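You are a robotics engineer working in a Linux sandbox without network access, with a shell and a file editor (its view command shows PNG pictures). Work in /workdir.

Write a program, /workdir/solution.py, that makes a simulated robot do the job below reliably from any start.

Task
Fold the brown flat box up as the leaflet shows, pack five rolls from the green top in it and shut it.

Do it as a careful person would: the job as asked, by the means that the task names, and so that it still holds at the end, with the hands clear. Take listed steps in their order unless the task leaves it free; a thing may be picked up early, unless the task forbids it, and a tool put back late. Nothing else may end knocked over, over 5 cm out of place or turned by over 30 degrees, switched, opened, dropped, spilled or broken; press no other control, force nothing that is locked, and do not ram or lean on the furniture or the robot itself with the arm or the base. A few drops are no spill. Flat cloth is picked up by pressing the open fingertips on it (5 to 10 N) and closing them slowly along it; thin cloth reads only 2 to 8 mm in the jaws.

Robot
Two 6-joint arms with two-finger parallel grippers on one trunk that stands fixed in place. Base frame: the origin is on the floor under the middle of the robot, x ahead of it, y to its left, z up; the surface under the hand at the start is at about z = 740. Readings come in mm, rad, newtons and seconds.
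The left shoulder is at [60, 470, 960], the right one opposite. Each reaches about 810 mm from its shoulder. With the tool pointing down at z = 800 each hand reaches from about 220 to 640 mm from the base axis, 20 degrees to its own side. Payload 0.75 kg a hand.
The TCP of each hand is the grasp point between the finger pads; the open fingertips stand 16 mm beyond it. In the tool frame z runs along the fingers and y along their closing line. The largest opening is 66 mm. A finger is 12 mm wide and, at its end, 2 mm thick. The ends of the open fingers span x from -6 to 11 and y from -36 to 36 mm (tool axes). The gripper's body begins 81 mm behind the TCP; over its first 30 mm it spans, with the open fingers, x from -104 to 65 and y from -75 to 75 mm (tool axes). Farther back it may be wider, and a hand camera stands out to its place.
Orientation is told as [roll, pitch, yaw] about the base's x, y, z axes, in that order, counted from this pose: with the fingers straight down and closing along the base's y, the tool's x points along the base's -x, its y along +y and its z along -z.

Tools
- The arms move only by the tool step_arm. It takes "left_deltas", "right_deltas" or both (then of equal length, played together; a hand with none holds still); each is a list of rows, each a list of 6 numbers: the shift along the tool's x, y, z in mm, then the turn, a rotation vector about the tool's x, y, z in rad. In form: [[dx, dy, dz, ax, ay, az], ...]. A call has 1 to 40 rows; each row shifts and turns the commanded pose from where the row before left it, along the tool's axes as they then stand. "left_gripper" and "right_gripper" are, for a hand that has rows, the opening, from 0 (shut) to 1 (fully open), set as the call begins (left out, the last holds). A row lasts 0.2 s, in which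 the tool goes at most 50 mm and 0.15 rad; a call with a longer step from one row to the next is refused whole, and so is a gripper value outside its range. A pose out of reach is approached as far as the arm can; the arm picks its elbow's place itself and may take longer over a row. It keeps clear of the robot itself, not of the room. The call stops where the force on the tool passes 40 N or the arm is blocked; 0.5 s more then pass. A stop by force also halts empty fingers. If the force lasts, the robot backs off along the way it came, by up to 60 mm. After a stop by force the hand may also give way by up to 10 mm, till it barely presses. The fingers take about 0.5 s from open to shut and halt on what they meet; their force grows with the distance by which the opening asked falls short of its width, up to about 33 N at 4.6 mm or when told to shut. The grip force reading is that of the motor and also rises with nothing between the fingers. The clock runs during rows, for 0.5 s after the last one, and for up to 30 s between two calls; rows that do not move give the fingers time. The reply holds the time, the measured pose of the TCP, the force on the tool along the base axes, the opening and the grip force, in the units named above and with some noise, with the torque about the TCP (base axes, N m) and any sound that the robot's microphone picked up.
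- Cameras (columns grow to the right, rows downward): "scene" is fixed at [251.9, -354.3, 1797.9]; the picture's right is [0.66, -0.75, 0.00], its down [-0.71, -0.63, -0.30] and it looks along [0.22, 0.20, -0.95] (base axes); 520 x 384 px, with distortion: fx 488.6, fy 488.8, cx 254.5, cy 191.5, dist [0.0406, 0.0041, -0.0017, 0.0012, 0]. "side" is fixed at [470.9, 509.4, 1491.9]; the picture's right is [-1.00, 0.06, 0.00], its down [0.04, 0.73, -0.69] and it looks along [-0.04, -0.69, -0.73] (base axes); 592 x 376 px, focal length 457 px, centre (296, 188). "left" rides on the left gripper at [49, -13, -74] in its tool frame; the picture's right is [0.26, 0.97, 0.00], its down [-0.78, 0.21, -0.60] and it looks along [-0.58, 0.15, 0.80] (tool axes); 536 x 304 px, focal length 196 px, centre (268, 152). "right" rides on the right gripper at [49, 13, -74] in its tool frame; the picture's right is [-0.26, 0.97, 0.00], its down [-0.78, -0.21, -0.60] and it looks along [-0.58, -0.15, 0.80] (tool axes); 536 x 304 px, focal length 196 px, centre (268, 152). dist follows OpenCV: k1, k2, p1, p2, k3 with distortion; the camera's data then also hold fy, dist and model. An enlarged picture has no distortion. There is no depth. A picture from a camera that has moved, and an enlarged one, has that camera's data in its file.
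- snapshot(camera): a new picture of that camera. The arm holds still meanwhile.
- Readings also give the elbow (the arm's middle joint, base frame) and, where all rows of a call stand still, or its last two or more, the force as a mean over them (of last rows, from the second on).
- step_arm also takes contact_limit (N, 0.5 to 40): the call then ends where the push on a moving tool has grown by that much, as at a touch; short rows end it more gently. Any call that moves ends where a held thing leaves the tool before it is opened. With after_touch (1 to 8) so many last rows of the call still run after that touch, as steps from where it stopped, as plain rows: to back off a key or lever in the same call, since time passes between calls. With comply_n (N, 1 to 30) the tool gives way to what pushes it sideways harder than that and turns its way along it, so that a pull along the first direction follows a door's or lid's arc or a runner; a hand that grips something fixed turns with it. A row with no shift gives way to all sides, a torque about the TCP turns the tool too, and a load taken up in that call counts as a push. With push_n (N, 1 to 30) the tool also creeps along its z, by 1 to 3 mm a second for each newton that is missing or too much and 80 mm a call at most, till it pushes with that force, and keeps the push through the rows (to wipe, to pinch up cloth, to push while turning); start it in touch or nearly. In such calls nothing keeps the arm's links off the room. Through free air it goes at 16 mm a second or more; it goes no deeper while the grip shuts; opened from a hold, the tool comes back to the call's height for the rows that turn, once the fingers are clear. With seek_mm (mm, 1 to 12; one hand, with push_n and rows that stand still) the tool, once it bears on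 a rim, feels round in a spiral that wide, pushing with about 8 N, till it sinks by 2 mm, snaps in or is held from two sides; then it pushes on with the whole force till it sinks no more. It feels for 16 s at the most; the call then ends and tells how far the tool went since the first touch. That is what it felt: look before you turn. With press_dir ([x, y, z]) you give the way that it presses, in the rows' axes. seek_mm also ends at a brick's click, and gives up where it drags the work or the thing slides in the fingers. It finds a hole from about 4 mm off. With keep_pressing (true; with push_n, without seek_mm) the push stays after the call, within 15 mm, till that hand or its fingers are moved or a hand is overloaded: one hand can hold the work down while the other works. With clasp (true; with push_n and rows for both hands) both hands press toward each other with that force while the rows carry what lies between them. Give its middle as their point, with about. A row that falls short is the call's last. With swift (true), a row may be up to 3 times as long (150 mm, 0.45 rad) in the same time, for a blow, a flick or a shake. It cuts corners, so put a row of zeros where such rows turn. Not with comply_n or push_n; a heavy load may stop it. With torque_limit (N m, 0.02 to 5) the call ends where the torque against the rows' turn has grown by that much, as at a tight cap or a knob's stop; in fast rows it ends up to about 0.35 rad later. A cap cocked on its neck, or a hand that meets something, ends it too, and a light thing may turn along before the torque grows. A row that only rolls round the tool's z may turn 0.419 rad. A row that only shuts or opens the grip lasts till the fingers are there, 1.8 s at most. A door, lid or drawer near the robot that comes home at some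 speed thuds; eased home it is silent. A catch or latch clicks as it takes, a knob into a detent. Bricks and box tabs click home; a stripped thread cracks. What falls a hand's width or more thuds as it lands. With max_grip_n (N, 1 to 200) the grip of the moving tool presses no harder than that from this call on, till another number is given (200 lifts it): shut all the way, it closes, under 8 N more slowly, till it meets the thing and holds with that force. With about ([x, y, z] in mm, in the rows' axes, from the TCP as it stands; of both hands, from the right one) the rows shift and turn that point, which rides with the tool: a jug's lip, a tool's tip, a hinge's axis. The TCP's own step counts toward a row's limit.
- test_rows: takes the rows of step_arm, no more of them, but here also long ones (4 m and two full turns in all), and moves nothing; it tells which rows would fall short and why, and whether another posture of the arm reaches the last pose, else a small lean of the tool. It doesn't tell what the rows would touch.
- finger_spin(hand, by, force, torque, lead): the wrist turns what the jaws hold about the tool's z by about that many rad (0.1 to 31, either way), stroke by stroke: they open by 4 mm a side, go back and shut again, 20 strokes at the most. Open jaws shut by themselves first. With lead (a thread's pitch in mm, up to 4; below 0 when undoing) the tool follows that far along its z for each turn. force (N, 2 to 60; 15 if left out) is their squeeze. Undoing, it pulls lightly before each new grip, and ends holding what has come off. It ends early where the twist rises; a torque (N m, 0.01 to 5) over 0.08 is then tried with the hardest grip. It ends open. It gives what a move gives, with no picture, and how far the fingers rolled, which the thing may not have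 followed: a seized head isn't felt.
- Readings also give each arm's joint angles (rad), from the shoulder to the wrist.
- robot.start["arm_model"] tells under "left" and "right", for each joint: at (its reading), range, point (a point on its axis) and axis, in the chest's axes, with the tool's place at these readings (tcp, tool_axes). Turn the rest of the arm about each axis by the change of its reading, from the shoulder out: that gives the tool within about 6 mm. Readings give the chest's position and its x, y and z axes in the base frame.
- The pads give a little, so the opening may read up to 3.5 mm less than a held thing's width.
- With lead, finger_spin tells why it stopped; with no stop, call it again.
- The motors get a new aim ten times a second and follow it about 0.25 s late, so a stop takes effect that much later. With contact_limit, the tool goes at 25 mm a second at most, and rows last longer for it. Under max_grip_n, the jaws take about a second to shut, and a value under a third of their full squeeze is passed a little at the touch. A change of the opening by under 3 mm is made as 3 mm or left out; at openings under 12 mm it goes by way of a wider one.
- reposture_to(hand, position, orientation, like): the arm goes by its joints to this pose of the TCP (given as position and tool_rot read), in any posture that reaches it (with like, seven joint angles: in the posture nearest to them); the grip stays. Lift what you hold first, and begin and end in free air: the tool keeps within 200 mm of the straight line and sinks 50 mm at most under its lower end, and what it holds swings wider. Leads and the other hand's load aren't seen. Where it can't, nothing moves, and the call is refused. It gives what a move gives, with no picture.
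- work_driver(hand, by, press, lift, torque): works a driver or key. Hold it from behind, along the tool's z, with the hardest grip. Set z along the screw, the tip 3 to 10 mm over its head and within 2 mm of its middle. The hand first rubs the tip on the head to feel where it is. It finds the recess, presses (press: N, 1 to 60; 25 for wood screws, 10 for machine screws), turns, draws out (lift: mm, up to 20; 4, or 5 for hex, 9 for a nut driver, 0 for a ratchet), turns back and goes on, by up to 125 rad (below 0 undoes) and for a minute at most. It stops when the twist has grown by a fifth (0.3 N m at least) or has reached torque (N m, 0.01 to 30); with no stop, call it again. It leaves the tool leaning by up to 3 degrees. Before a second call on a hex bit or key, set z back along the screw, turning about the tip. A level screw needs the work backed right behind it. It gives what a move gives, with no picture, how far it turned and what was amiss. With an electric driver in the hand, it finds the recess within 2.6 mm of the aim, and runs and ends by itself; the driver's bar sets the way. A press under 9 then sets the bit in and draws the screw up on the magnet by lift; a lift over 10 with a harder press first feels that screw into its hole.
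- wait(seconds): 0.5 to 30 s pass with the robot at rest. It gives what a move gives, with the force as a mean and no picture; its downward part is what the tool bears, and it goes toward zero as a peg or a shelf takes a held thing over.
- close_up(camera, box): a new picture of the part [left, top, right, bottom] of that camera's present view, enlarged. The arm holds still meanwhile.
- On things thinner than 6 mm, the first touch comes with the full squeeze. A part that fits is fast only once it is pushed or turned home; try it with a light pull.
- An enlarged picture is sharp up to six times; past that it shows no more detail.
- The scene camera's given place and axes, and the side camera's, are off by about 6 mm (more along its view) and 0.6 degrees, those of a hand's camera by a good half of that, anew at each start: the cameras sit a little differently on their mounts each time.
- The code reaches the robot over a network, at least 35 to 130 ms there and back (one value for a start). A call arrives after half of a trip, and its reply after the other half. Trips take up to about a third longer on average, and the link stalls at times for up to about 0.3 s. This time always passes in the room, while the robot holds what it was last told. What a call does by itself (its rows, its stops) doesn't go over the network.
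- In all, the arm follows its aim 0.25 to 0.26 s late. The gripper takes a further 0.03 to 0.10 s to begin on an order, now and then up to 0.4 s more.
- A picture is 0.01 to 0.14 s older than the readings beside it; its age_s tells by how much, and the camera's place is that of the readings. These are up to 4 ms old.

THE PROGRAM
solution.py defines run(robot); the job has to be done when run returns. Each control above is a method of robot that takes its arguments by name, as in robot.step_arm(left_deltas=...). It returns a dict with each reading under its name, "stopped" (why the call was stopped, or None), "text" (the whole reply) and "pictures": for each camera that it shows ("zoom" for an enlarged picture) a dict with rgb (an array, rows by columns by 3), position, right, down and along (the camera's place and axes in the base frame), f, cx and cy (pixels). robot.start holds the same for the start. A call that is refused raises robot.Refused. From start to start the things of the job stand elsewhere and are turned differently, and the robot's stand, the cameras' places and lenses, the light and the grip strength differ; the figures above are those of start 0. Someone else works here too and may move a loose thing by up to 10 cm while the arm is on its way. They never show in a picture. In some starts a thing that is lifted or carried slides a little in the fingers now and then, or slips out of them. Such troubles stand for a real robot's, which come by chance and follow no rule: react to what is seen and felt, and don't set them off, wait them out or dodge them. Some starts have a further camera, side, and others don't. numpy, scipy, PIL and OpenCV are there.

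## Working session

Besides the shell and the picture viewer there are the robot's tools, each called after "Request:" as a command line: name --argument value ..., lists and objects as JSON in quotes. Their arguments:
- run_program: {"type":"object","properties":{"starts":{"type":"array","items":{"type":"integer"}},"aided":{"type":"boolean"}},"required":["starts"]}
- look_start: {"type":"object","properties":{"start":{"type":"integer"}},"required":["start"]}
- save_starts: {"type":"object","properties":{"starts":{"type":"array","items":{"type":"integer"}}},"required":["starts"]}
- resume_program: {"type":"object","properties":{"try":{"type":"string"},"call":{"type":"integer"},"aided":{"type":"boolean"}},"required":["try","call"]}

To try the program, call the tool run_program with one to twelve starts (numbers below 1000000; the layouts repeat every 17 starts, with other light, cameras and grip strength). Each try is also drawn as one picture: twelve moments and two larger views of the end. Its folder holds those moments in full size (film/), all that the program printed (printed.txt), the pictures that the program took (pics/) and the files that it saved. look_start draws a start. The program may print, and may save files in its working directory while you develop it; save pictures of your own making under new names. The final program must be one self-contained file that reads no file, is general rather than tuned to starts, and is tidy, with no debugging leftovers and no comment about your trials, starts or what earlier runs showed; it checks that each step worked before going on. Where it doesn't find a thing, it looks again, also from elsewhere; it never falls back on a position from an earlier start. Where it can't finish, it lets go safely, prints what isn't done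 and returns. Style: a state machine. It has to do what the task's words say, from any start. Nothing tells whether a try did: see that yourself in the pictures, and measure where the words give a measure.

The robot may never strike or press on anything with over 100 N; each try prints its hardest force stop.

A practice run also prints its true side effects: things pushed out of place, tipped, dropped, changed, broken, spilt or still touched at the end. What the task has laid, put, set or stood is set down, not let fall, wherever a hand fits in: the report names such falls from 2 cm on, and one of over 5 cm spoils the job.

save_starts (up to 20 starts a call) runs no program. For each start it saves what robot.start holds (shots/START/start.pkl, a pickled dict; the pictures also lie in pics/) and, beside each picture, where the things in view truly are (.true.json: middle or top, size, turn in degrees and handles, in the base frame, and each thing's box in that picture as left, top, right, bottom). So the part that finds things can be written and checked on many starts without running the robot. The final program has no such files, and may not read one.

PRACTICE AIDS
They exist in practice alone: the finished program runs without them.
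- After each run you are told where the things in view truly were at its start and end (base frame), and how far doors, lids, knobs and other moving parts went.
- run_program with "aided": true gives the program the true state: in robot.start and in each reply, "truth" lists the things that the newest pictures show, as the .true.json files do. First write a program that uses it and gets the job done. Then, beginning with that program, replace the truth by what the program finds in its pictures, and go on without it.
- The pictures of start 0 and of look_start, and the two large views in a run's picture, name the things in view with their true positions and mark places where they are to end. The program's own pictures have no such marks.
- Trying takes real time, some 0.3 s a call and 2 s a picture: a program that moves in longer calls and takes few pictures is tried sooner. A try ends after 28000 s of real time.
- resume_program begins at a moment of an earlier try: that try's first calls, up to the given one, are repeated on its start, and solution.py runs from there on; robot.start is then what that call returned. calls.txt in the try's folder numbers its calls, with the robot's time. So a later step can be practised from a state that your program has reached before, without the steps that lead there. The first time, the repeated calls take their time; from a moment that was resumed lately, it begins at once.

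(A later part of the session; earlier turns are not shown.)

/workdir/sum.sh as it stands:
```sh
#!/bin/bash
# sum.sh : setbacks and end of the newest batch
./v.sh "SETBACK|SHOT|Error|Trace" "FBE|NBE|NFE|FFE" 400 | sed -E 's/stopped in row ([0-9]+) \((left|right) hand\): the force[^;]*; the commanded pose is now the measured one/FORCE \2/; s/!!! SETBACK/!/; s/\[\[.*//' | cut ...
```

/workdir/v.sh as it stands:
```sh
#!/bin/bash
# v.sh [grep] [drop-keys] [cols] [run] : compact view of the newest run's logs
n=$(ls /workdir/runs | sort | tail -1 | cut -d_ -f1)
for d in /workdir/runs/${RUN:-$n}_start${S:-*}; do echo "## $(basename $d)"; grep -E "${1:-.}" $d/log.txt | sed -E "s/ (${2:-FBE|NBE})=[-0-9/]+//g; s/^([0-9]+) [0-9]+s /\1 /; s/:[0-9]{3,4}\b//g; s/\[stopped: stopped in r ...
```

Request:
resume_program --try "127_start232" --call 787 --aided true

```text
start 232: the program ran to its end; ended at 2186 s after 558 calls; force stops 0; side effects: none; picture: runs/130_start232/film.png
truly, at the start (base frame, mm): brown flat box middle [411.0, -333.0, 741.0], turned -154.0 degrees; roll middle [450.0, 52.0, 750.0], turned 51.0 degrees; brown flat box inside top [411.0, -335.0, 743.0], turned -154.0 degrees; roll middle [335.0, 18.0, 750.0], turned -39.0 degrees; roll middle [332.0, -74.0, 750.0], turned -115.0 degrees; roll middle [564.0, -101.0, 750.0], turned 132.0 degrees; roll middle [453.0, -73.0, 750.0], turned 11.0 degrees; brown flat box back wall middle [457.0, -431.0, 741.0], turned to -0.0 degrees (shut 90.0, open 0.0); brown flat box right back ear middle [337.0, -487.0, 741.0], turned to 0.0 degrees (shut 90.0, open 0.0); brown flat box right side middle [291.0, -390.0, 741.0], turned to 0.0 degrees (shut 90.0, open 0.0); brown flat box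 lid middle [502.0, -524.0, 741.0], turned to 0.0 degrees (shut 90.0, open 0.0); brown flat box right lid wing middle [393.0, -579.0, 741.0], turned to 0.0 degrees (shut 90.0, open 0.0); brown flat box left back ear middle [577.0, -373.0, 741.0], turned to 0.0 degrees (shut 90.0, open 0.0); brown flat box inner wall middle [338.0, -182.0, 741.0], turned to -0.0 degrees (shut 90.0, open 0.0); brown flat box left lid wing middle [614.0, -474.0, 741.0], turned to 0.0 degrees (shut 90.0, open 0.0); brown flat box left side middle [531.0, -275.0, 741.0], turned to 0.0 degrees (shut 90.0, open 0.0)
truly, at the end (base frame, mm): brown flat box middle [395.0, 79.0, 742.0], turned 176.0 degrees; roll middle [278.0, 199.0, 750.0], turned 51.0 degrees; brown flat box inside top [395.0, 78.0, 743.0], turned 176.0 degrees; roll middle [351.0, 201.0, 750.0], turned -29.0 degrees; roll middle [471.0, 198.0, 750.0], turned 35.0 degrees; roll middle [540.0, 194.0, 750.0], turned -82.0 degrees; roll middle [606.0, 194.0, 750.0], turned 178.0 degrees; brown flat box wall top middle [400.0, 158.0, 795.0], turned to 82.3 degrees (shut 90.0, open 0.0); brown flat box lid flap middle [375.0, -218.0, 781.0], turned to 49.8 degrees (shut 90.0, open 0.0); brown flat box inner wall middle [400.0, 154.0, 769.0], turned to 96.9 degrees (shut 90.0, open 0.0); brown flat box front wall middle [400.0, 161.0, 768.0], turned to 89.5 degrees (shut 90.0, open 0.0); brown flat box right front ear middle [322.0, 163.0, 769.0], turned to 89.6 degrees (shut 90.0, open 0.0); brown flat box right side middle [288.0, 87.0, 768.0], turned to 88.9 degrees (shut 90.0, open 0.0); brown flat box left side middle [502.0, 73.0, 768.0], turned to 88.9 degrees (shut 90.0, open 0.0); brown flat box lid middle [381.0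, -131.0, 752.0], turned to 7.9 degrees (shut 90.0, open 0.0); brown flat box right back ear middle [312.0, 13.0, 769.0], turned to 101.6 degrees (shut 90.0, open 0.0)
truly, parts that move: brown flat box back wall turns from 90 (shut) to 0 (open) degrees: -0 at the start, -1.3 to -0 on the way, -1.3 at the end; brown flat box right back ear turns from 90 (shut) to 0 (open) degrees: 0 at the start, 0 to 172 on the way, 101.6 at the end; brown flat box right side turns from 90 (shut) to 0 (open) degrees: 0 at the start, 0 to 90.2 on the way, 88.9 at the end; brown flat box lid turns from 90 (shut) to 0 (open) degrees: 0 at the start, -0.5 to 88.3 on the way, 7.9 at the end; brown flat box right lid wing turns from 90 (shut) to 0 (open) degrees: 0 at the start, 0 to 159.7 on the way, 86.1 at the end; brown flat box left back ear turns from 90 (shut) to 0 (open) degrees: 0 at the start, 0 to 172 on the way, 102.3 at the end; brown flat box inner wall turns from 90 (shut) to 0 (open) degrees: -0 at the start, -0 to 97.9 on the way, 96.9 at the end; brown flat box left lid wing turns from 90 (shut) to 0 (open) degrees: 0 at the start, 0 to 166.1 on the way, 88.7 at the end
```

```bash
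cd /workdir; ./sum.sh; awk '/MARK back_wall/{p=1} /MARK pack/{p=0} p' runs/130_start232/log.txt | sed -E 's/ (NFE|FFE|front|inner|rim)=[-0-9/]+//g' | cut -c1-150
```

```text
## 130_start232
! back_wall the lid does not stay off the top back_wall
! back_wall the lid does not stay off the top back_wall
! back_wall the lid does not stay off the top back_wall
SHOT end FS=89 front=90 inner=97 lid=8 NS=89 rim=82 tuck=50 box 395 79 -4 
=== MARK back_wall.1029 real 200
1030 1584s look_at_lid:1949 R16 tip -150,-170,200 miss -0,-0,-0 w66 g0 F-4,-10,-2 | FBE=72 FS=89 NBE=87 NS=90 NW=86 box 392 29 -1 
1031 SEE right look_at_lid:1949 ok clash 0.01 1.0s box 390 28 -0.5 err [-1.7 -1.   0.5] back=-1/-0 FBE=88/72 NBE=91/87
1032 1587s hold_front:1447 L8 tip 1,80,76 miss 1,2,-0 w35 g0 F-2,2,4 | FBE=72 FS=89 NBE=87 NS=90 NW=86 box 392 29 -1 
1033 SEE left hold_front:1448 ok clash 0.06 0.1s box 388 35 -0.8 err [-3.9  6.1  0.2] FBE=88/72 NBE=91/87
1034 1589s hold_front:1449 L5 tip 2,79,16 miss 2,1,1 w35 g0 F1,-2,3 | FBE=72 FS=89 NBE=87 NS=90 NW=86 box 392 29 -1 
1035 1590s hold_front:1449 L1 tip 2,79,14 miss 2,1,-2 w35 g0 F3,-2,4 | FBE=72 FS=89 NBE=87 NS=90 NW=86 box 392 29 -1 
1036 1591s hold_front:1450 L2 tip 1,79,13 miss 1,1,-2 w8 g32 F0,1,7 | FBE=72 FS=89 NBE=87 NS=90 NW=86 box 392 35 -1 
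1037 1595s crease_back:1933 R16 tip -1,-342,35 miss -1,-3,1 w20 g0 F-8,-0,5 | FS=89 FW=89 NS=90 NW=86 tuck=63 box 392 35 -1 
1038 1597s crease_back:1938 L7 tip 2,85,14 miss 2,2,-2 w8 g32 F9,-9,-6 | FBE=72 FS=89 NBE=87 NS=90 tuck=63 box 393 42 -1 UP 764 16 
1039 1599s crease_back:1939 R8 tip 2,-269,69 miss 2,-2,-0 w20 g0 F-1,-1,-8 | FS=89 FW=89 NS=90 NW=86 tuck=63 box 394 43 -1 UP 764 16 
1040 1601s crease_back:1940 L6 tip 2,81,14 miss 2,3,-2 w8 g32 F-8,11,4 | FS=89 FW=89 lid=16 NS=90 NW=86 tuck=63 box 393 37 -1 UP 745 3 
1041 1605s crease_back:1942 R17 tip 2,-99,175 miss 2,-2,-4 w20 g0 F-9,-9,1 | FS=89 FW=89 lid=88 NS=90 NW=86 tuck=63 box 392 36 -1 UP 743 1 
1042 1610s crease_back:1943 R21 tip -1,-347,39 miss -1,2,0 w20 g0 F7,2,-9 | FS=89 FW=89 lid=10 NBE=87 NS=90 tuck=64 box 392 36 -1 
1043 1611s let_front_go:1455 L2 tip 1,80,13 miss 1,2,-2 w34 g0 F-2,3,2 | FS=89 FW=89 lid=10 NBE=87 NS=90 tuck=64 box 392 36 -1 
1044 1612s let_front_go:1456 L3 tip 0,77,78 miss 0,-1,-2 w34 g0 F1,1,-6 | FS=89 FW=89 lid=10 NBE=87 NS=90 tuck=64 box 392 36 -1 
1045 1616s look_at_lid:1949 R17 tip -151,-168,199 miss -1,2,-1 w66 g0 F-3,-10,-1 | back=-1 FBE=72 FS=89 NBE=87 NS=90 NW=86 box 392 36 -1 
1046 SEE right look_at_lid:1949 ok clash 0.01 1.1s box 390 37 -1.2 err [-1.6  0.9 -0.2] back=0/-1 FBE=88/72 NBE=91/87
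1047 1619s hold_front:1447 L8 tip 1,79,77 miss 1,0,1 w34 g0 F-1,1,3 | back=-1 FBE=72 FS=89 NBE=87 NS=90 NW=86 box 392 36 -1 
1048 SEE left hold_front:1448 ok clash 0.05 0.1s box 388 43 -1.2 err [-3.9  7.1 -0.2] FBE=88/72 NBE=91/87
1049 1621s hold_front:1449 L5 tip 2,79,18 miss 2,1,2 w34 g0 F1,-2,4 | back=-1 FBE=72 FS=89 NBE=87 NS=90 NW=86 box 392 36 -1 
1050 1622s hold_front:1449 L1 tip 2,79,15 miss 2,1,-1 w34 g0 F2,-1,5 | back=-1 FBE=72 FS=89 NBE=87 NS=90 NW=86 box 392 36 -1 
1051 1623s hold_front:1450 L2 tip 2,80,14 miss 2,2,-2 w8 g32 F-2,2,6 | back=-1 FBE=72 FS=89 NBE=87 NS=90 NW=86 box 392 43 -1 
1052 1628s sweep_ear:1492 R20 tip -111,-125,81 miss -2,1,1 w66 g0 F0,2,6 | back=-1 FS=89 lid=12 NBE=87 NS=90 NW=86 box 392 43 -1 
1053 SEE right sweep_ear:1493 ok clash 0.02 0.1s box 388 42 -1.3 err [-3.6 -0.9 -0.3] NBE=90/87
1054 1629s sweep_ear:1494 R3 tip -112,-125,25 miss -2,1,-0 w66 g0 F2,1,4 | back=-1 FS=89 lid=12 NBE=87 NS=90 NW=86 box 392 43 -1 
1055 1630s sweep_ear:1494 R1 tip -111,-126,24 miss -2,-0,-2 w66 g0 F0,1,5 | back=-1 FS=89 lid=12 NBE=87 NS=90 NW=86 box 392 43 -1 
1056 1631s sweep_ear:1495 R4 tip -110,-126,13 miss -3,0,-0 w20 g0 F-4,-5,6 | back=-1 FS=89 lid=12 NBE=87 NS=90 NW=86 box 392 43 -1 
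1057 1632s sweep_ear:1495 R1 tip -107,-125,14 miss 0,1,-0 w20 g0 F-6,-7,4 | back=-1 FS=89 lid=12 NBE=87 NS=90 NW=86 box 392 43 -1 
1058 1634s sweep_ear:1497 R5 tip -90,-124,15 miss -3,1,-2 w20 g0 F-6,-7,4 | back=-1 FS=89 lid=12 NBE=87 NS=90 NW=86 box 392 43 -1 
1059 1636s sweep_ear:1497 R6 tip -69,-114,19 miss -2,-1,-2 w20 g0 F-7,-8,4 | back=-1 FS=89 lid=12 NBE=87 NS=90 NW=86 box 392 43 -1 
1060 1637s sweep_ear:1497 R6 tip -59,-93,20 miss -4,0,-3 w20 g0 F-8,-8,3 | back=-1 FS=89 lid=12 NBE=87 NS=90 NW=86 box 392 43 -1 
1061 1639s sweep_ear:1497 R6 tip -56,-69,19 miss -2,-1,-3 w20 g0 F-7,-10,4 | back=-1 FBE=72 FS=89 NBE=113 NS=90 NW=86 box 392 43 -1 
1062 1641s sweep_ear:1497 R6 tip -66,-48,15 miss -1,-2,-3 w20 g0 F-9,-11,4 | back=-1 FBE=72 FS=89 NBE=142 NS=90 NW=86 box 392 43 -1 
1063 1643s sweep_ear:1497 R6 tip -83,-35,10 miss 3,-3,-3 w20 g0 F3,-0,0 | back=-1 FBE=72 FS=89 NBE=170 NS=90 NW=86 box 392 43 -1 
1064 1644s sweep_ear:1498 R1 tip -84,-34,10 miss 6,-2,-3 w20 g0 F8,4,-4 | FBE=72 FS=89 NBE=170 NS=89 NW=86 box 392 43 -2 
1065 1648s sweep_ear:1499 R16 tip -56,-97,97 miss -1,-1,-1 w20 g0 F-1,0,-8 | FS=89 lid=12 NBE=96 NS=89 NW=86 box 392 43 -2 
1066 1650s sweep_ear:1492 R8 tip 105,-126,76 miss -5,0,-5 w66 g0 F-2,-1,4 | FBE=72 FS=89 FW=89 lid=12 NS=89 box 392 43 -2 
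1067 SEE right sweep_ear:1493 ok clash 0.02 0.1s box 388 43 -1.9 err [-4.1 -0.4  0.1] FBE=88/72
1068 1651s sweep_ear:1494 R3 tip 106,-126,22 miss -4,0,-4 w66 g0 F0,-1,4 | FBE=72 FS=89 FW=89 lid=12 NS=89 box 392 43 -2 
1069 1652s sweep_ear:1494 R1 tip 109,-124,28 miss -1,2,2 w66 g0 F13,10,-6 | FBE=72 FS=89 FW=89 lid=12 NS=89 box 392 43 -2 
1070 1653s sweep_ear:1495 R4 tip 105,-126,10 miss -2,-0,-3 w20 g0 F3,2,4 | FBE=72 FS=89 FW=89 lid=12 NS=89 box 392 43 -2 
1071 1654s sweep_ear:1495 R1 tip 105,-127,11 miss -2,-1,-2 w20 g0 F-1,-0,-6 | FBE=72 FS=89 FW=89 lid=12 NS=89 box 392 43 -2 
1072 1656s sweep_ear:1497 R5 tip 87,-125,19 miss 1,-1,2 w20 g0 F12,8,-7 | FBE=72 FS=89 FW=89 lid=12 NS=89 box 392 43 -2 
1073 1658s sweep_ear:1497 R6 tip 67,-113,23 miss 0,-0,2 w20 g0 F13,10,-7 | FBE=72 FS=89 FW=89 lid=12 NS=89 box 392 43 -2 
1074 1659s sweep_ear:1497 R6 tip 56,-94,24 miss 2,-1,1 w20 g0 F12,10,-7 | FBE=80 FS=89 FW=89 lid=12 NS=89 box 392 43 -2 
1075 1661s sweep_ear:1497 R6 tip 52,-72,19 miss -2,-3,-3 w20 g0 F-8,-10,5 | FBE=109 FS=89 FW=89 NBE=96 NS=89 box 392 43 -2 
1076 1663s sweep_ear:1497 R6 tip 65,-50,15 miss 1,-4,-4 w20 g0 F-9,-11,4 | FBE=141 FS=89 FW=89 NBE=96 NS=89 box 392 43 -2 
1077 1665s sweep_ear:1497 R6 tip 82,-33,9 miss -4,-1,-5 w20 g0 F-12,-12,4 | FBE=170 FS=89 FW=89 NBE=96 NS=89 box 392 43 -2 
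1078 1666s sweep_ear:1498 R1 tip 84,-31,8 miss -6,0,-4 w20 g0 F-14,-13,5 | FBE=172 FS=89 FW=89 NBE=96 NS=89 box 393 43 -1 
1079 1669s sweep_ear:1499 R16 tip 55,-97,101 miss -1,-2,3 w20 g0 F-0,-0,-7 | FBE=96 FS=89 FW=89 lid=12 NS=89 box 393 43 -1 
1080 1674s crease_back:1933 R22 tip 2,-338,37 miss 2,1,3 w20 g0 F-2,-1,4 | FBE=96 FS=89 lid=12 NBE=96 NS=89 tuck=64 box 393 43 -1 
1081 1676s crease_back:1938 L7 tip 1,85,15 miss 2,2,-1 w8 g32 F10,-7,-6 | FBE=96 FS=89 lid=12 NBE=96 NS=89 tuck=64 box 393 50 -1 UP 765 16 
1082 1679s crease_back:1939 R8 tip -0,-269,69 miss -0,-2,-1 w20 g0 F-1,-1,-8 | FS=89 FW=89 lid=12 NS=89 NW=86 tuck=64 box 392 50 -1 UP 765 16 
1083 1680s crease_back:1940 L6 tip 1,83,14 miss 2,4,-1 w8 g32 F-7,9,4 | FS=89 FW=89 lid=31 NS=89 NW=86 tuck=64 box 392 46 -1 
1084 1684s crease_back:1942 R17 tip -0,-101,173 miss -0,-4,-5 w20 g0 F-9,-9,2 | FS=89 FW=89 lid=87 NS=89 NW=86 tuck=64 box 392 46 -1 
1085 1689s crease_back:1943 R21 tip 1,-347,39 miss 1,1,-1 w20 g0 F8,1,-9 | FBE=96 FS=89 lid=10 NBE=96 NS=89 tuck=64 box 392 45 -1 
1086 1690s let_front_go:1455 L2 tip -1,81,13 miss 0,3,-2 w34 g0 F-6,8,3 | FBE=96 FS=89 lid=10 NBE=96 NS=89 tuck=64 box 392 45 -1 
1087 1692s let_front_go:1456 L3 tip 0,81,79 miss 1,3,-2 w34 g0 F1,-0,-6 | FBE=96 FS=89 lid=10 NBE=96 NS=89 tuck=64 box 392 45 -1 
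1088 1696s look_at_lid:1949 R17 tip -150,-172,196 miss 0,-2,-4 w66 g0 F-4,-10,-2 | FBE=96 FS=89 NBE=96 NS=89 NW=86 box 392 45 -1 
1089 SEE right look_at_lid:1949 ok clash 0.01 1.0s box 389 46 -1.5 err [-2.5  1.4 -0.5] back=1/-0 FBE=85/96 NBE=86/96
1090 1699s hold_front:1447 L8 tip 3,80,75 miss 3,2,-1 w34 g0 F2,-2,4 | FBE=96 FS=89 NBE=96 NS=89 NW=86 box 392 45 -1 
1091 SEE left hold_front:1448 ok clash 0.02 0.1s box 388 50 -1.5 err [-4.1  5.  -0.5] FBE=85/96 NBE=86/96
1092 1701s hold_front:1449 L5 tip 1,80,15 miss 1,2,-0 w34 g0 F3,-3,4 | FBE=96 FS=89 NBE=96 NS=89 NW=86 box 392 45 -1 
1093 1701s hold_front:1449 L1 tip 2,79,15 miss 2,0,0 w34 g0 F-9,8,3 | FBE=96 FS=89 NBE=96 NS=89 NW=86 box 392 45 -1 
1094 1703s hold_front:1450 L2 tip 3,78,16 miss 3,-0,0 w8 g32 F0,0,6 | FBE=96 FS=89 NBE=96 NS=89 NW=86 box 392 49 -1 
1095 1707s sweep_ear:1492 R20 tip -109,-127,81 miss 1,-1,0 w66 g0 F2,2,5 | FS=89 lid=11 NBE=96 NS=89 NW=86 box 392 49 -2 
1096 SEE right sweep_ear:1493 ok clash 0.02 0.1s box 388 48 -1.7 err [-3.5 -1.   0.3] NBE=83/96
1097 1709s sweep_ear:1494 R3 tip -109,-127,26 miss 1,-1,0 w66 g0 F3,1,4 | FS=89 lid=11 NBE=96 NS=89 NW=86 box 392 49 -2 
1098 1710s sweep_ear:1495 R4 tip -108,-126,11 miss -1,-0,-2 w20 g0 F-5,-6,6 | FS=89 lid=11 NBE=96 NS=89 NW=86 box 392 48 -2 
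1099 1711s sweep_ear:1495 R1 tip -105,-125,14 miss 2,1,0 w20 g0 F-2,0,-8 | FS=89 lid=11 NBE=96 NS=89 NW=86 box 392 48 -2 
1100 1712s sweep_ear:1497 R5 tip -87,-124,14 miss -1,-0,-2 w20 g0 F-7,-7,4 | FS=89 lid=11 NBE=96 NS=89 NW=86 box 392 48 -2 
1101 1714s sweep_ear:1497 R6 tip -67,-114,18 miss -0,-1,-3 w20 g0 F-7,-9,5 | FS=89 lid=11 NBE=96 NS=89 NW=86 box 392 48 -2 
1102 1716s sweep_ear:1497 R6 tip -56,-94,20 miss -1,-1,-3 w20 g0 F-7,-8,4 | FS=89 lid=11 NBE=96 NS=89 NW=86 box 392 48 -2 
1103 1718s sweep_ear:1497 R6 tip -53,-70,19 miss 0,-2,-3 w20 g0 F-8,-10,3 | FBE=96 FS=89 NBE=112 NS=89 NW=86 box 392 48 -2 
1104 1720s sweep_ear:1497 R6 tip -64,-49,15 miss 1,-3,-4 w20 g0 F-9,-11,4 | FBE=96 FS=89 NBE=140 NS=89 NW=86 box 392 48 -2 
1105 1722s sweep_ear:1497 R6 tip -84,-35,9 miss 2,-2,-4 w20 g0 F4,4,1 | FBE=96 FS=89 NBE=170 NS=89 NW=86 box 392 48 -2 
1106 1722s sweep_ear:1498 R1 tip -86,-35,7 miss 5,-4,-5 w20 g0 F13,11,-4 | FBE=96 FS=89 NBE=171 NS=89 NW=86 box 391 48 -2 
1107 1726s sweep_ear:1499 R16 tip -56,-97,100 miss -0,-1,2 w20 g0 F0,0,-8 | FS=89 lid=12 NBE=99 NS=89 NW=86 box 391 48 -2 
1108 1728s sweep_ear:1492 R8 tip 102,-128,75 miss -8,-2,-5 w66 g0 F-13,-10,3 | FBE=96 FS=89 FW=89 lid=12 NS=89 box 391 48 -2 
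1109 SEE right sweep_ear:1493 ok clash 0.02 0.1s box 387 48 -2.3 err [-3.9 -0.3 -0.3] FBE=85/96
1110 1730s sweep_ear:1494 R3 tip 106,-127,23 miss -4,-1,-3 w66 g0 F4,2,3 | FBE=96 FS=89 FW=89 lid=12 NS=89 box 391 48 -2 
1111 1731s sweep_ear:1494 R1 tip 105,-128,20 miss -5,-2,-5 w66 g0 F-13,-9,3 | FBE=96 FS=89 FW=89 lid=12 NS=89 box 391 48 -2 
1112 1732s sweep_ear:1495 R4 tip 106,-128,10 miss -1,-2,-4 w20 g0 F-2,-1,4 | FBE=96 FS=89 FW=89 lid=12 NS=89 box 391 48 -2 
1113 1733s sweep_ear:1495 R1 tip 108,-126,17 miss 1,0,3 w20 g0 F15,10,-7 | FBE=96 FS=89 FW=89 lid=12 NS=89 box 391 48 -2 
1114 1735s sweep_ear:1497 R5 tip 90,-124,22 miss 4,0,5 w20 g0 F15,10,-7 | FBE=96 FS=89 FW=89 lid=12 NS=89 box 391 48 -2 
1115 1736s sweep_ear:1497 R6 tip 70,-113,25 miss 3,-0,4 w20 g0 F14,11,-6 | FBE=96 FS=89 FW=89 lid=12 NS=89 box 391 48 -2 
1116 1738s sweep_ear:1497 R6 tip 58,-92,28 miss 3,1,5 w20 g0 F13,10,-6 | FBE=96 FS=89 FW=89 lid=12 NS=89 box 391 48 -2 
1117 1740s sweep_ear:1497 R6 tip 53,-72,15 miss -1,-3,-7 w20 g0 F-8,-10,3 | FBE=110 FS=89 FW=89 NBE=99 NS=89 box 391 48 -2 
1118 1742s sweep_ear:1497 R6 tip 64,-51,10 miss -1,-5,-8 w20 g0 F-9,-11,6 | FBE=140 FS=89 FW=89 NBE=99 NS=89 box 391 48 -2 
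1119 1744s sweep_ear:1497 R6 tip 83,-35,7 miss -3,-3,-6 w20 g0 F-13,-13,5 | FBE=170 FS=89 FW=89 NBE=99 NS=89 box 392 48 -2 
1120 1745s sweep_ear:1498 R1 tip 87,-32,7 miss -3,-1,-5 w20 g0 F-13,-15,6 | FBE=172 FS=89 FW=89 NBE=99 NS=89 box 394 48 -1 
1121 1749s sweep_ear:1499 R16 tip 56,-98,100 miss 0,-2,2 w20 g0 F-1,1,-6 | FBE=99 FS=89 FW=89 lid=12 NS=89 box 394 48 -1 
1122 1754s crease_back:1933 R23 tip 1,-341,35 miss 1,-3,1 w20 g0 F1,0,4 | FBE=99 FS=89 lid=12 NBE=99 NS=89 tuck=64 box 394 48 -1 
1123 1756s crease_back:1938 L7 tip 1,85,16 miss 1,-0,0 w8 g32 F9,-8,-5 | FBE=99 FS=89 lid=12 NBE=99 NS=89 tuck=64 box 391 54 -2 UP 764 16 
1124 1758s crease_back:1939 R8 tip 2,-269,69 miss 2,-2,-0 w20 g0 F2,0,-8 | FS=89 FW=89 lid=12 NS=89 NW=86 tuck=64 box 391 55 -1 UP 764 16 
1125 1760s crease_back:1940 L6 tip 2,83,15 miss 2,3,0 w8 g32 F-9,11,7 | FS=89 FW=89 lid=31 NS=89 NW=86 tuck=64 box 392 52 -1 
1126 1764s crease_back:1942 R17 tip -0,-98,173 miss -0,-2,-5 w20 g0 F-8,-8,1 | FS=89 FW=89 lid=88 NS=89 NW=86 tuck=64 box 391 51 -2 
1127 1769s crease_back:1943 R21 tip 3,-347,39 miss 3,1,0 w20 g0 F7,3,-8 | FBE=99 FS=89 lid=10 NBE=99 NS=89 tuck=64 box 391 51 -1 
1128 1770s let_front_go:1455 L2 tip -0,81,13 miss -0,1,-2 w34 g0 F-5,4,1 | FBE=99 FS=89 lid=10 NBE=99 NS=89 tuck=64 box 391 51 -1 
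1129 1771s let_front_go:1456 L3 tip -1,82,81 miss -1,2,1 w34 g0 F-1,0,-6 | FBE=99 FS=89 lid=10 NBE=99 NS=89 tuck=64 box 391 51 -1 
!!! SETBACK back_wall the lid does not stay off the top back_wall:1927
1130 1772s let_go:2034 L2 tip -1,82,84 miss 0,-1,2 w46 g0 F-0,1,-5 | FBE=99 FS=89 lid=10 NBE=99 NS=89 tuck=64 box 391 51 -1 
1131 1774s let_go:2035 L6 tip -2,80,157 miss -0,-1,-1 w46 g0 F1,-0,-6 | FS=89 FW=89 lid=10 NS=89 NW=86 tuck=64 box 391 51 -1 
1132 1776s let_go:2034 R2 tip 2,-349,40 miss -1,-1,-0 w32 g0 F4,-0,-8 | FS=89 FW=89 lid=10 NS=89 NW=86 tuck=64 box 391 51 -1 
1133 1777s let_go:2035 R6 tip 4,-402,92 miss 2,0,-0 w32 g0 F7,0,-7 | FBE=99 FS=89 lid=10 NBE=99 NS=89 tuck=64 box 391 51 -1 
1134 1781s park:1278 L15 tip -105,376,244 miss -0,-2,-0 w66 g0 F9,-2,1 | FW=89 lid=10 NW=86 tuck=64 box 391 51 -1 
1135 1784s park:1278 R14 tip -66,-648,244 miss -2,3,0 w66 g0 F2,-0,-5 | tuck=64 box 391 51 -1 
1136 SEE scene locate:1308 ok clash 0.00 0.2s box 387 51 -1.5 err [-3.7 -0.5 -0.5] 
1137 SEE scene recover:2045 ok clash 0.00 1.2s box 388 50 -1.5 err [-3.4 -0.6 -0.5] 
=== MARK to_rolls.1137 real 347
=== MARK back_wall.1137 real 347
1138 1790s look_at_lid:1949 R14 tip -151,-172,197 miss -1,-2,-3 w66 g0 F-3,-11,-2 | lid=10 NBE=99 NS=89 NW=86 tuck=64 box 391 51 -1 
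1139 SEE right look_at_lid:1949 ok clash 0.01 1.1s box 388 52 -1.6 err [-2.6  1.3 -0.6] back=1/-0 lid=9/10 NBE=86/99
1140 1795s hold_front:1447 L14 tip -4,80,73 miss -4,2,-3 w36 g0 F-4,5,3 | FBE=99 FS=89 NBE=99 NS=89 NW=86 box 391 51 -1 
1141 SEE left hold_front:1448 ok clash 0.02 0.1s box 387 56 -1.8 err [-4.3  4.6 -0.8] FBE=82/99 NBE=86/99
1142 1797s hold_front:1449 L5 tip 1,79,15 miss 1,1,0 w36 g0 F-0,-2,4 | FBE=99 FS=89 NBE=99 NS=89 NW=86 box 391 51 -1 
1143 1798s hold_front:1450 L2 tip 1,80,14 miss 1,2,-1 w8 g32 F-3,2,4 | FBE=99 FS=89 NBE=99 NS=89 NW=86 box 392 56 -2 
1144 1802s crease_back:1933 R16 tip 1,-339,32 miss 1,-0,-2 w20 g0 F-7,-1,6 | FBE=99 FS=89 lid=11 NBE=99 NS=89 tuck=64 box 392 56 -2 
1145 1804s crease_back:1938 L7 tip 0,84,14 miss 0,2,-2 w8 g32 F10,-7,-6 | FBE=99 FS=89 lid=11 NBE=99 NS=89 tuck=64 box 392 62 -2 UP 764 16 
1146 1806s crease_back:1939 R8 tip 4,-270,68 miss 4,-2,-1 w20 g0 F-2,-0,-8 | FS=89 FW=89 lid=11 NS=89 NW=86 tuck=64 box 392 62 -2 UP 764 16 
1147 1808s crease_back:1940 L6 tip 3,81,14 miss 3,3,-1 w8 g33 F-8,9,3 | FS=89 FW=89 lid=31 NS=89 NW=86 tuck=64 box 394 58 -2 
1148 1812s crease_back:1942 R17 tip 2,-99,177 miss 2,-2,-1 w20 g0 F-7,-10,1 | FS=89 FW=89 lid=85 NS=89 NW=86 tuck=64 box 393 57 -2 
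< truncated lines 129-211 >
...=86 tuck=50 box 396 68 -2 
1232 1970s crease_back:1942 R17 tip -1,-98,179 miss -1,-1,1 w20 g0 F-8,-10,2 | FS=89 FW=89 lid=85 NS=89 NW=86 tuck=59 box 396 67 -2 
1233 1975s crease_back:1943 R21 tip 4,-347,40 miss 4,2,1 w20 g0 F8,2,-10 | FBE=102 FS=89 lid=11 NBE=101 NS=89 tuck=50 box 395 66 -2 
1234 1976s let_front_go:1455 L2 tip 1,82,14 miss 0,2,-1 w34 g0 F-5,4,3 | FBE=102 FS=89 lid=11 NBE=101 NS=89 tuck=50 box 395 66 -2 
1235 1977s let_front_go:1456 L3 tip 1,78,83 miss 0,-2,2 w34 g0 F0,1,-7 | FBE=102 FS=89 lid=11 NBE=101 NS=89 tuck=50 box 395 66 -2 
!!! SETBACK back_wall the lid does not stay off the top back_wall:1927
1236 1978s let_go:2034 L2 tip 1,77,83 miss 0,-0,1 w46 g0 F3,-3,-5 | FBE=102 FS=89 lid=11 NBE=101 NS=89 tuck=50 box 395 66 -2 
1237 1980s let_go:2035 L6 tip -1,77,160 miss -2,-0,1 w46 g0 F1,-0,-8 | FS=89 FW=89 lid=11 NS=89 NW=86 tuck=50 box 395 66 -2 
1238 1981s let_go:2034 R2 tip 2,-347,40 miss -0,-0,-0 w32 g0 F6,1,-10 | FS=89 FW=89 lid=11 NS=89 NW=86 tuck=50 box 395 66 -2 
1239 1983s let_go:2035 R6 tip 5,-400,93 miss 3,1,-0 w32 g0 F4,1,-8 | FBE=102 FS=89 lid=11 NBE=101 NS=89 tuck=50 box 395 66 -2 
1240 1987s park:1278 L15 tip -114,360,244 miss -1,-1,-0 w66 g0 F9,-4,1 | FW=89 lid=11 NW=86 tuck=50 box 395 66 -2 
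1241 1990s park:1278 R15 tip -58,-671,244 miss -1,-3,0 w66 g0 F1,0,-4 | NS=89 box 395 66 -2 
1242 SEE scene locate:1308 ok clash 0.01 0.2s box 390 64 -2.2 err [-5.  -2.2 -0.2] 
1243 SEE scene recover:2045 ok clash 0.00 1.4s box 390 64 -2.2 err [-4.9 -2.4 -0.2] 
=== MARK to_rolls.1243 real 495
=== MARK back_wall.1243 real 495
1244 1996s look_at_lid:1949 R14 tip -147,-170,197 miss 3,0,-3 w66 g0 F-4,-11,-2 | back=-1 lid=11 NBE=101 NS=89 NW=86 tuck=50 box 395 66 -2 
1245 SEE right look_at_lid:1949 ok clash 0.01 1.1s box 391 66 -2.3 err [-4.  -0.2 -0.3] back=1/-1 lid=9/11 tuck=63/50 NBE=86/101
1246 2001s hold_front:1447 L14 tip -1,83,74 miss -1,5,-2 w36 g0 F-5,6,3 | back=-1 FBE=102 FS=89 NBE=101 NS=89 NW=86 box 395 66 -2 
1247 SEE left hold_front:1448 ok clash 0.02 0.1s box 390 69 -2.6 err [-5.3  2.8 -0.6] FBE=87/102 NBE=86/101
1248 2003s hold_front:1449 L5 tip 3,80,16 miss 3,1,1 w36 g0 F1,-1,3 | back=-1 FBE=102 FS=89 NBE=101 NS=89 NW=86 box 395 66 -2 
1249 2004s hold_front:1449 L1 tip 1,81,12 miss 1,3,-3 w36 g0 F10,-7,-5 | back=-1 FBE=102 FS=89 NBE=101 NS=89 NW=86 box 395 66 -2 
1250 2005s hold_front:1450 L2 tip 1,81,12 miss 1,2,-4 w8 g31 F6,-5,-0 | back=-1 FBE=102 FS=89 NBE=101 NS=89 NW=86 box 395 70 -2 
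1251 2008s crease_back:1933 R16 tip -1,-337,37 miss -1,2,3 w20 g0 F-7,-2,6 | FBE=102 FS=89 lid=12 NBE=101 NS=89 tuck=50 box 394 70 -2 
1252 2011s crease_back:1938 L7 tip -0,87,13 miss -0,4,-3 w8 g32 F10,-6,-0 | FBE=102 FS=89 lid=12 NBE=101 NS=89 tuck=50 box 395 78 -2 UP 765 16 
1253 2013s crease_back:1939 R8 tip 3,-266,71 miss 3,1,2 w20 g0 F-0,0,-7 | FS=89 FW=89 lid=12 NS=89 NW=86 tuck=50 box 395 79 -2 UP 765 16 
1254 2015s crease_back:1940 L6 tip 1,82,13 miss 1,4,-2 w8 g32 F-9,8,3 | FS=89 FW=89 lid=34 NS=89 NW=86 tuck=50 box 394 72 -3 
1255 2019s crease_back:1942 R17 tip 0,-96,176 miss 0,1,-2 w20 g0 F-9,-9,2 | FS=89 FW=89 lid=88 NS=89 NW=86 tuck=58 box 393 71 -3 
1256 2024s crease_back:1943 R21 tip 2,-344,39 miss 2,4,-1 w20 g0 F9,3,-10 | FBE=102 FS=89 lid=10 NBE=101 NS=89 tuck=50 box 393 70 -3 
1257 2025s let_front_go:1455 L2 tip -1,80,13 miss -1,2,-2 w34 g0 F-2,2,0 | FBE=102 FS=89 lid=10 NBE=101 NS=89 tuck=50 box 393 70 -3 
1258 2026s let_front_go:1456 L3 tip -1,79,79 miss -1,1,-2 w34 g0 F-0,0,-7 | FBE=102 FS=89 FW=89 lid=10 NS=89 tuck=50 box 393 70 -3 
1259 2030s look_at_lid:1949 R17 tip -151,-170,200 miss -1,0,-0 w66 g0 F-3,-8,0 | FBE=102 FS=89 NBE=101 NS=89 NW=86 box 393 70 -3 
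1260 SEE right look_at_lid:1949 ok clash 0.01 1.1s box 389 69 -2.8 err [-3.9 -0.7  0.2] back=2/-0 FBE=87/102 NBE=86/101
1261 2033s hold_front:1447 L8 tip -1,78,76 miss -1,0,-0 w34 g0 F1,-2,3 | FBE=102 FS=89 NBE=101 NS=89 NW=86 box 393 70 -3 
1262 SEE left hold_front:1448 ok clash 0.06 0.1s box 388 73 -3.1 err [-5.3  2.8 -0.1] FBE=87/102 NBE=86/101
1263 2035s hold_front:1449 L5 tip -2,80,16 miss -2,2,0 w34 g0 F2,-2,3 | FBE=102 FS=89 NBE=101 NS=89 NW=86 box 393 70 -3 
1264 2036s hold_front:1449 L1 tip -3,81,12 miss -3,2,-3 w34 g0 F-10,7,1 | FBE=102 FS=89 NBE=101 NS=89 NW=86 box 393 70 -3 
1265 2037s hold_front:1450 L2 tip -2,80,12 miss -2,2,-4 w8 g32 F-9,6,2 | FBE=102 FS=89 NBE=100 NS=89 NW=86 box 393 74 -3 
1266 2042s sweep_ear:1492 R20 tip -111,-123,81 miss -1,3,-0 w66 g0 F2,1,6 | FS=89 lid=11 NBE=100 NS=89 NW=86 box 394 74 -3 
1267 SEE right sweep_ear:1493 ok clash 0.03 0.1s box 389 73 -3.2 err [-5.4 -1.2 -0.2] NBE=85/100
1268 2043s sweep_ear:1494 R3 tip -113,-125,26 miss -3,1,0 w66 g0 F-0,-1,5 | FS=89 lid=11 NBE=100 NS=89 NW=86 box 394 74 -3 
1269 2044s sweep_ear:1494 R1 tip -111,-126,25 miss -1,-0,-1 w66 g0 F-2,-3,5 | FS=89 lid=11 NBE=100 NS=89 NW=86 box 394 74 -3 
1270 2045s sweep_ear:1495 R4 tip -109,-123,14 miss -2,3,-0 w20 g0 F-3,-8,6 | FS=89 lid=11 NBE=100 NS=89 NW=86 box 394 74 -3 
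1271 2046s sweep_ear:1495 R1 tip -107,-124,14 miss -0,2,1 w20 g0 F-2,1,-7 | FS=89 lid=11 NBE=100 NS=89 NW=86 box 394 74 -3 
1272 2048s sweep_ear:1497 R5 tip -88,-122,16 miss -2,2,-0 w20 g0 F-6,-8,4 | FS=89 lid=11 NBE=100 NS=89 NW=86 box 394 74 -3 
1273 2050s sweep_ear:1497 R6 tip -69,-110,21 miss -2,3,-0 w20 g0 F-6,-10,4 | FS=89 lid=11 NBE=100 NS=89 NW=86 box 394 74 -3 
1274 2052s sweep_ear:1497 R6 tip -58,-91,23 miss -3,2,-0 w20 g0 F-8,-9,4 | FS=89 lid=11 NBE=100 NS=89 NW=86 box 394 74 -3 
1275 2053s sweep_ear:1497 R6 tip -56,-66,22 miss -3,2,-0 w20 g0 F-8,-10,3 | FBE=102 FS=89 NBE=117 NS=89 NW=86 box 394 74 -3 
1276 2055s sweep_ear:1497 R6 tip -64,-47,18 miss 1,-1,-0 w20 g0 F-9,-13,4 | FBE=102 FS=89 NBE=141 NS=89 NW=86 box 394 74 -3 
1277 2057s sweep_ear:1497 R6 tip -83,-32,12 miss 3,-0,-1 w20 g0 F6,3,4 | FBE=102 FS=89 NBE=170 NS=89 NW=86 box 394 74 -3 
1278 2058s sweep_ear:1498 R1 tip -85,-31,12 miss 5,-0,-1 w20 g0 F5,4,1 | FBE=102 FS=89 NBE=171 NS=89 NW=86 box 393 74 -4 
1279 2062s sweep_ear:1499 R16 tip -56,-96,100 miss -0,0,2 w20 g0 F0,-0,-9 | FS=89 lid=11 NBE=101 NS=89 NW=86 box 393 74 -4 
1280 2064s sweep_ear:1492 R8 tip 105,-128,74 miss -4,-2,-6 w66 g0 F-11,-9,3 | FBE=101 FS=89 FW=89 lid=11 NS=89 box 393 74 -4 
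1281 SEE right sweep_ear:1493 ok clash 0.02 0.1s box 388 74 -4.0 err [-4.8 -0.4  0. ] FBE=87/101
1282 2065s sweep_ear:1494 R3 tip 109,-128,23 miss -0,-2,-3 w66 g0 F2,1,4 | FBE=101 FS=89 FW=89 lid=11 NS=89 box 393 74 -4 
1283 2066s sweep_ear:1494 R1 tip 111,-125,29 miss 1,1,4 w66 g0 F13,10,-6 | FBE=101 FS=89 FW=89 lid=11 NS=89 box 393 74 -4 
1284 2068s sweep_ear:1495 R4 tip 108,-128,11 miss 1,-2,-3 w20 g0 F-0,-1,4 | FBE=101 FS=89 FW=89 lid=11 NS=89 box 393 74 -4 
1285 2068s sweep_ear:1495 R1 tip 108,-124,16 miss 1,2,2 w20 g0 F13,11,-6 | FBE=101 FS=89 FW=89 lid=11 NS=89 box 393 74 -4 
1286 2070s sweep_ear:1497 R5 tip 88,-124,21 miss 2,1,4 w20 g0 F15,11,-6 | FBE=101 FS=89 FW=89 lid=11 NS=89 box 393 74 -4 
1287 2072s sweep_ear:1497 R6 tip 69,-113,25 miss 2,0,4 w20 g0 F12,11,-7 | FBE=101 FS=89 FW=89 lid=11 NS=89 box 393 74 -4 
1288 2074s sweep_ear:1497 R6 tip 55,-93,27 miss 1,0,4 w20 g0 F13,12,-7 | FBE=101 FS=89 FW=89 lid=11 NS=89 box 393 74 -4 
1289 2076s sweep_ear:1497 R6 tip 55,-70,21 miss 2,-2,-1 w20 g0 F-8,-11,4 | FBE=112 FS=89 FW=89 NBE=101 NS=89 box 393 74 -4 
1290 2077s sweep_ear:1497 R6 tip 66,-48,17 miss 1,-2,-1 w20 g0 F-8,-13,5 | FBE=142 FS=89 FW=89 NBE=101 NS=89 box 393 74 -4 
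1291 2079s sweep_ear:1497 R6 tip 81,-30,12 miss -5,2,-2 w20 g0 F-12,-15,3 | FBE=169 FS=89 FW=89 NBE=101 NS=89 box 393 74 -4 
1292 2080s sweep_ear:1498 R1 tip 84,-29,11 miss -6,3,-2 w20 g0 F-13,-15,5 | FBE=172 FS=89 FW=89 NBE=101 NS=89 box 394 74 -3 
1293 2084s sweep_ear:1499 R16 tip 54,-94,102 miss -2,2,5 w20 g0 F-0,1,-6 | FBE=102 FS=89 FW=89 lid=12 NS=89 box 394 74 -3 
1294 2089s crease_back:1933 R22 tip 4,-338,39 miss 4,1,4 w20 g0 F-8,-2,5 | FBE=102 FS=89 lid=12 NBE=101 NS=89 tuck=50 box 394 74 -3 
1295 2091s crease_back:1938 L7 tip -2,83,14 miss -0,1,-2 w8 g33 F10,-7,-6 | FBE=102 FS=89 lid=12 NBE=101 NS=89 tuck=50 box 396 80 -3 UP 767 16 
1296 2093s crease_back:1939 R8 tip 2,-267,71 miss 2,0,2 w20 g0 F0,-1,-7 | FS=89 FW=89 lid=12 NS=89 NW=86 tuck=50 box 396 80 -3 UP 767 16 
1297 2095s crease_back:1940 L6 tip -2,81,12 miss 0,4,-4 w8 g32 F-9,9,4 | FS=89 FW=89 lid=33 NS=89 NW=86 tuck=50 box 395 75 -3 
1298 2099s crease_back:1942 R17 tip 0,-99,178 miss 0,-2,-0 w20 g0 F-7,-11,1 | FS=89 FW=89 lid=86 NS=89 NW=86 tuck=61 box 395 75 -4 
1299 2104s crease_back:1943 R21 tip 2,-346,39 miss 2,3,-0 w20 g0 F7,2,-9 | FBE=102 FS=89 lid=8 NBE=101 NS=89 tuck=50 box 395 74 -3 
1300 2105s let_front_go:1455 L2 tip -2,78,12 miss -0,1,-4 w34 g0 F-7,6,2 | FBE=102 FS=89 lid=8 NBE=101 NS=89 tuck=50 box 395 74 -3 
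1301 2106s let_front_go:1456 L3 tip -3,76,80 miss -1,-1,-1 w34 g0 F0,1,-6 | FS=89 lid=8 NBE=101 NS=89 NW=86 tuck=50 box 395 74 -3 
1302 2110s look_at_lid:1949 R17 tip -150,-172,198 miss -0,-2,-2 w66 g0 F-3,-11,-4 | FBE=102 FS=89 NBE=101 NS=89 NW=86 box 395 74 -3 
1303 SEE right look_at_lid:1949 ok clash 0.01 1.2s box 391 74 -3.1 err [-3.8  0.3 -0.1] back=1/-0 FBE=84/102 NBE=86/101
1304 2114s hold_front:1447 L8 tip -1,79,74 miss -1,1,-2 w34 g0 F1,-2,4 | FBE=102 FS=89 NBE=101 NS=89 NW=86 box 395 74 -3 
1305 SEE left hold_front:1448 ok clash 0.04 0.1s box 390 78 -3.4 err [-4.6  4.4 -0.4] FBE=84/102 NBE=86/101
1306 2115s hold_front:1449 L5 tip -1,78,12 miss -1,0,-3 w34 g0 F1,-3,4 | FBE=102 FS=89 NBE=101 NS=89 NW=86 box 395 74 -3 
1307 2116s hold_front:1449 L1 tip -2,80,12 miss -2,2,-4 w34 g0 F11,-8,-6 | FBE=102 FS=89 NBE=101 NS=89 NW=86 box 395 74 -3 
1308 2117s hold_front:1450 L2 tip -1,80,12 miss -1,2,-3 w8 g32 F4,-3,0 | FBE=102 FS=89 NBE=101 NS=89 NW=86 box 396 79 -3 
1309 2122s sweep_ear:1492 R20 tip -112,-125,79 miss -3,1,-2 w66 g0 F0,2,5 | FS=89 lid=9 NBE=101 NS=89 NW=86 box 396 79 -4 UP 743 0 
1310 SEE right sweep_ear:1493 ok clash 0.02 0.1s box 391 79 -3.7 err [-5.5 -0.4  0.3] NBE=84/101
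1311 2124s sweep_ear:1494 R3 tip -108,-126,24 miss 2,-0,-1 w66 g0 F2,1,4 | FS=89 lid=9 NBE=101 NS=89 NW=86 box 396 79 -4 UP 743 0 
1312 2124s sweep_ear:1494 R1 tip -109,-126,25 miss 1,-0,-1 w66 g0 F6,9,-7 | FS=89 lid=9 NBE=101 NS=89 NW=86 box 396 79 -4 UP 743 0 
1313 2126s sweep_ear:1495 R4 tip -105,-122,14 miss 2,4,1 w20 g0 F-3,-4,5 | FS=89 lid=9 NBE=101 NS=89 NW=86 box 395 79 -4 UP 743 0 
1314 2127s sweep_ear:1495 R1 tip -106,-123,13 miss 1,3,-0 w20 g0 F5,10,-9 | FS=89 lid=9 NBE=101 NS=89 NW=86 box 395 79 -4 UP 743 0 
1315 2128s sweep_ear:1497 R5 tip -86,-121,17 miss 0,3,0 w20 g0 F-6,-9,3 | FS=89 lid=9 NBE=101 NS=89 NW=86 box 395 79 -4 UP 743 0 
1316 2130s sweep_ear:1497 R6 tip -68,-111,21 miss -1,2,1 w20 g0 F-7,-9,4 | FS=89 lid=9 NBE=101 NS=89 NW=86 box 395 79 -4 UP 744 1 
1317 2132s sweep_ear:1497 R6 tip -55,-90,24 miss -1,3,1 w20 g0 F-8,-10,4 | back=-1 FS=89 lid=9 NBE=101 NS=89 NW=86 box 395 79 -4 UP 744 1 
1318 2134s sweep_ear:1497 R6 tip -54,-66,20 miss -1,3,-2 w20 g0 F-9,-11,2 | back=-1 FBE=102 FS=89 NBE=117 NS=89 NW=86 box 395 79 -4 UP 744 1 
1319 2135s sweep_ear:1497 R6 tip -63,-46,17 miss 2,0,-1 w20 g0 F-8,-14,4 | back=-1 FBE=102 FS=89 NBE=140 NS=89 NW=86 box 395 79 -4 UP 744 1 
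1320 2137s sweep_ear:1497 R6 tip -83,-33,12 miss 3,-1,-1 w20 g0 F3,2,3 | back=-1 FBE=102 FS=89 NBE=168 NS=89 NW=86 box 395 79 -4 UP 744 1 
1321 2138s sweep_ear:1498 R1 tip -86,-33,11 miss 4,-2,-1 w20 g0 F6,7,1 | back=-1 FBE=102 FS=89 NBE=171 NS=89 NW=86 box 395 78 -4 UP 744 1 
1322 2142s sweep_ear:1499 R16 tip -54,-94,103 miss 1,2,6 w20 g0 F-0,-0,-8 | back=-1 FBE=102 FS=89 NBE=102 NS=89 NW=86 box 395 78 -5 UP 745 1 
1323 2144s sweep_ear:1492 R8 tip 109,-127,80 miss -0,-1,-1 w66 g0 F1,-0,4 | back=-1 FBE=102 FS=89 FW=89 lid=9 NS=89 box 395 78 -5 UP 745 1 
1324 SEE right sweep_ear:1493 ok clash 0.03 0.1s box 389 79 -4.2 err [-5.8  0.9  0.8] FBE=84/102
1325 2146s sweep_ear:1494 R3 tip 110,-127,23 miss 0,-1,-3 w66 g0 F4,3,3 | back=-1 FBE=102 FS=89 FW=89 lid=9 NS=89 box 395 78 -5 UP 745 1 
1326 2146s sweep_ear:1494 R1 tip 111,-127,28 miss 1,-1,3 w66 g0 F16,14,-6 | back=-1 FBE=102 FS=89 FW=89 lid=9 NS=89 box 395 78 -5 UP 745 1 
1327 2148s sweep_ear:1495 R4 tip 108,-128,12 miss 1,-2,-1 w20 g0 F3,1,4 | back=-1 FBE=102 FS=89 FW=89 lid=9 NS=89 box 395 78 -5 UP 745 1 
1328 2149s sweep_ear:1495 R1 tip 107,-126,12 miss 1,-0,-2 w20 g0 F-12,-11,4 | back=-1 FBE=102 FS=89 FW=89 lid=9 NS=89 box 395 78 -5 UP 745 1 
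1329 2150s sweep_ear:1497 R5 tip 89,-124,19 miss 2,-0,2 w20 g0 F14,12,-7 | back=-1 FBE=102 FS=89 FW=89 lid=9 NS=89 box 395 78 -5 UP 746 1 
1330 2152s sweep_ear:1497 R6 tip 68,-113,25 miss 1,-0,4 w20 g0 F13,11,-6 | back=-1 FBE=102 FS=89 FW=89 lid=9 NS=89 box 395 78 -5 UP 746 1 
1331 2154s sweep_ear:1497 R6 tip 56,-93,28 miss 1,-1,5 w20 g0 F10,11,-7 | back=-1 FBE=102 FS=89 FW=89 lid=9 NS=89 box 395 78 -5 UP 746 1 
1332 2156s sweep_ear:1497 R6 tip 53,-68,23 miss 0,0,1 w20 g0 F-8,-13,4 | back=-1 FBE=114 FS=89 FW=89 NBE=102 NS=89 box 395 78 -4 UP 746 1 
1333 2157s sweep_ear:1497 R6 tip 66,-45,19 miss 1,1,0 w20 g0 F-9,-14,5 | back=-1 FBE=144 FS=89 FW=89 NBE=102 NS=89 box 395 78 -4 UP 746 1 
1334 2159s sweep_ear:1497 R6 tip 83,-30,14 miss -3,2,0 w20 g0 F-13,-15,4 | back=-1 FBE=170 FS=89 FW=89 NBE=102 NS=89 box 396 78 -4 UP 746 1 
1335 2160s sweep_ear:1498 R1 tip 85,-29,13 miss -5,3,0 w20 g0 F-13,-16,4 | back=-1 FBE=172 FS=89 FW=89 NBE=102 NS=89 box 397 78 -4 UP 746 1 
1336 2164s sweep_ear:1499 R16 tip 55,-94,103 miss -1,2,5 w20 g0 F-0,-0,-7 | back=-1 FBE=102 FS=89 FW=89 NBE=102 NS=89 box 396 78 -4 UP 746 1 
1337 2169s crease_back:1933 R22 tip 6,-338,38 miss 6,0,4 w20 g0 F-6,-3,5 | FS=89 FW=89 lid=10 NBE=102 NS=89 tuck=50 box 396 78 -4 UP 747 1 
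1338 2171s crease_back:1938 L7 tip -1,84,14 miss -1,1,-2 w8 g32 F11,-6,-5 | FBE=102 FS=89 lid=10 NBE=102 NS=89 tuck=50 box 396 85 -4 UP 765 15 
1339 2173s crease_back:1939 R8 tip 7,-267,71 miss 7,0,2 w20 g0 F1,-0,-8 | FS=89 FW=89 lid=10 NS=89 NW=86 tuck=50 box 396 85 -4 UP 765 15 
1340 2175s crease_back:1940 L6 tip -1,81,13 miss -1,3,-3 w8 g33 F-8,7,3 | FS=89 FW=89 lid=33 NS=89 NW=86 tuck=50 box 395 80 -4 
1341 2179s crease_back:1942 R17 tip 2,-98,181 miss 2,-1,3 w20 g0 F-7,-9,1 | FS=89 FW=89 lid=85 NS=89 NW=86 tuck=61 box 394 80 -4 
1342 2184s crease_back:1943 R21 tip 3,-345,39 miss 3,4,-1 w20 g0 F7,3,-9 | FBE=102 FS=89 lid=8 NBE=102 NS=89 tuck=50 box 395 80 -4 
1343 2185s let_front_go:1455 L2 tip -1,79,12 miss -1,1,-4 w34 g0 F-6,5,2 | FBE=102 FS=89 lid=8 NBE=102 NS=89 tuck=50 box 395 79 -4 
1344 2186s let_front_go:1456 L3 tip -1,77,81 miss -1,-0,1 w34 g0 F0,1,-6 | FS=89 FW=89 lid=8 NBE=102 NS=89 tuck=50 box 395 79 -4 
!!! SETBACK back_wall the lid does not stay off the top back_wall:1927
SHOT end FS=89 lid=8 NBE=102 NS=89 tuck=50 box 395 79 -4 [[278.0, 199.0, 750.0, 0.0], [351.0, 201.0, 750.0, 0.0], [471.0, 198.0, 750.0, 0.0], [540.0, 
END real 621 offsets [ 1.7 -0.1 -0.2 -4.5  0.7  5. ] [ 0.6  0.1 -0.1 -1.1  1.3 -2.6]
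```

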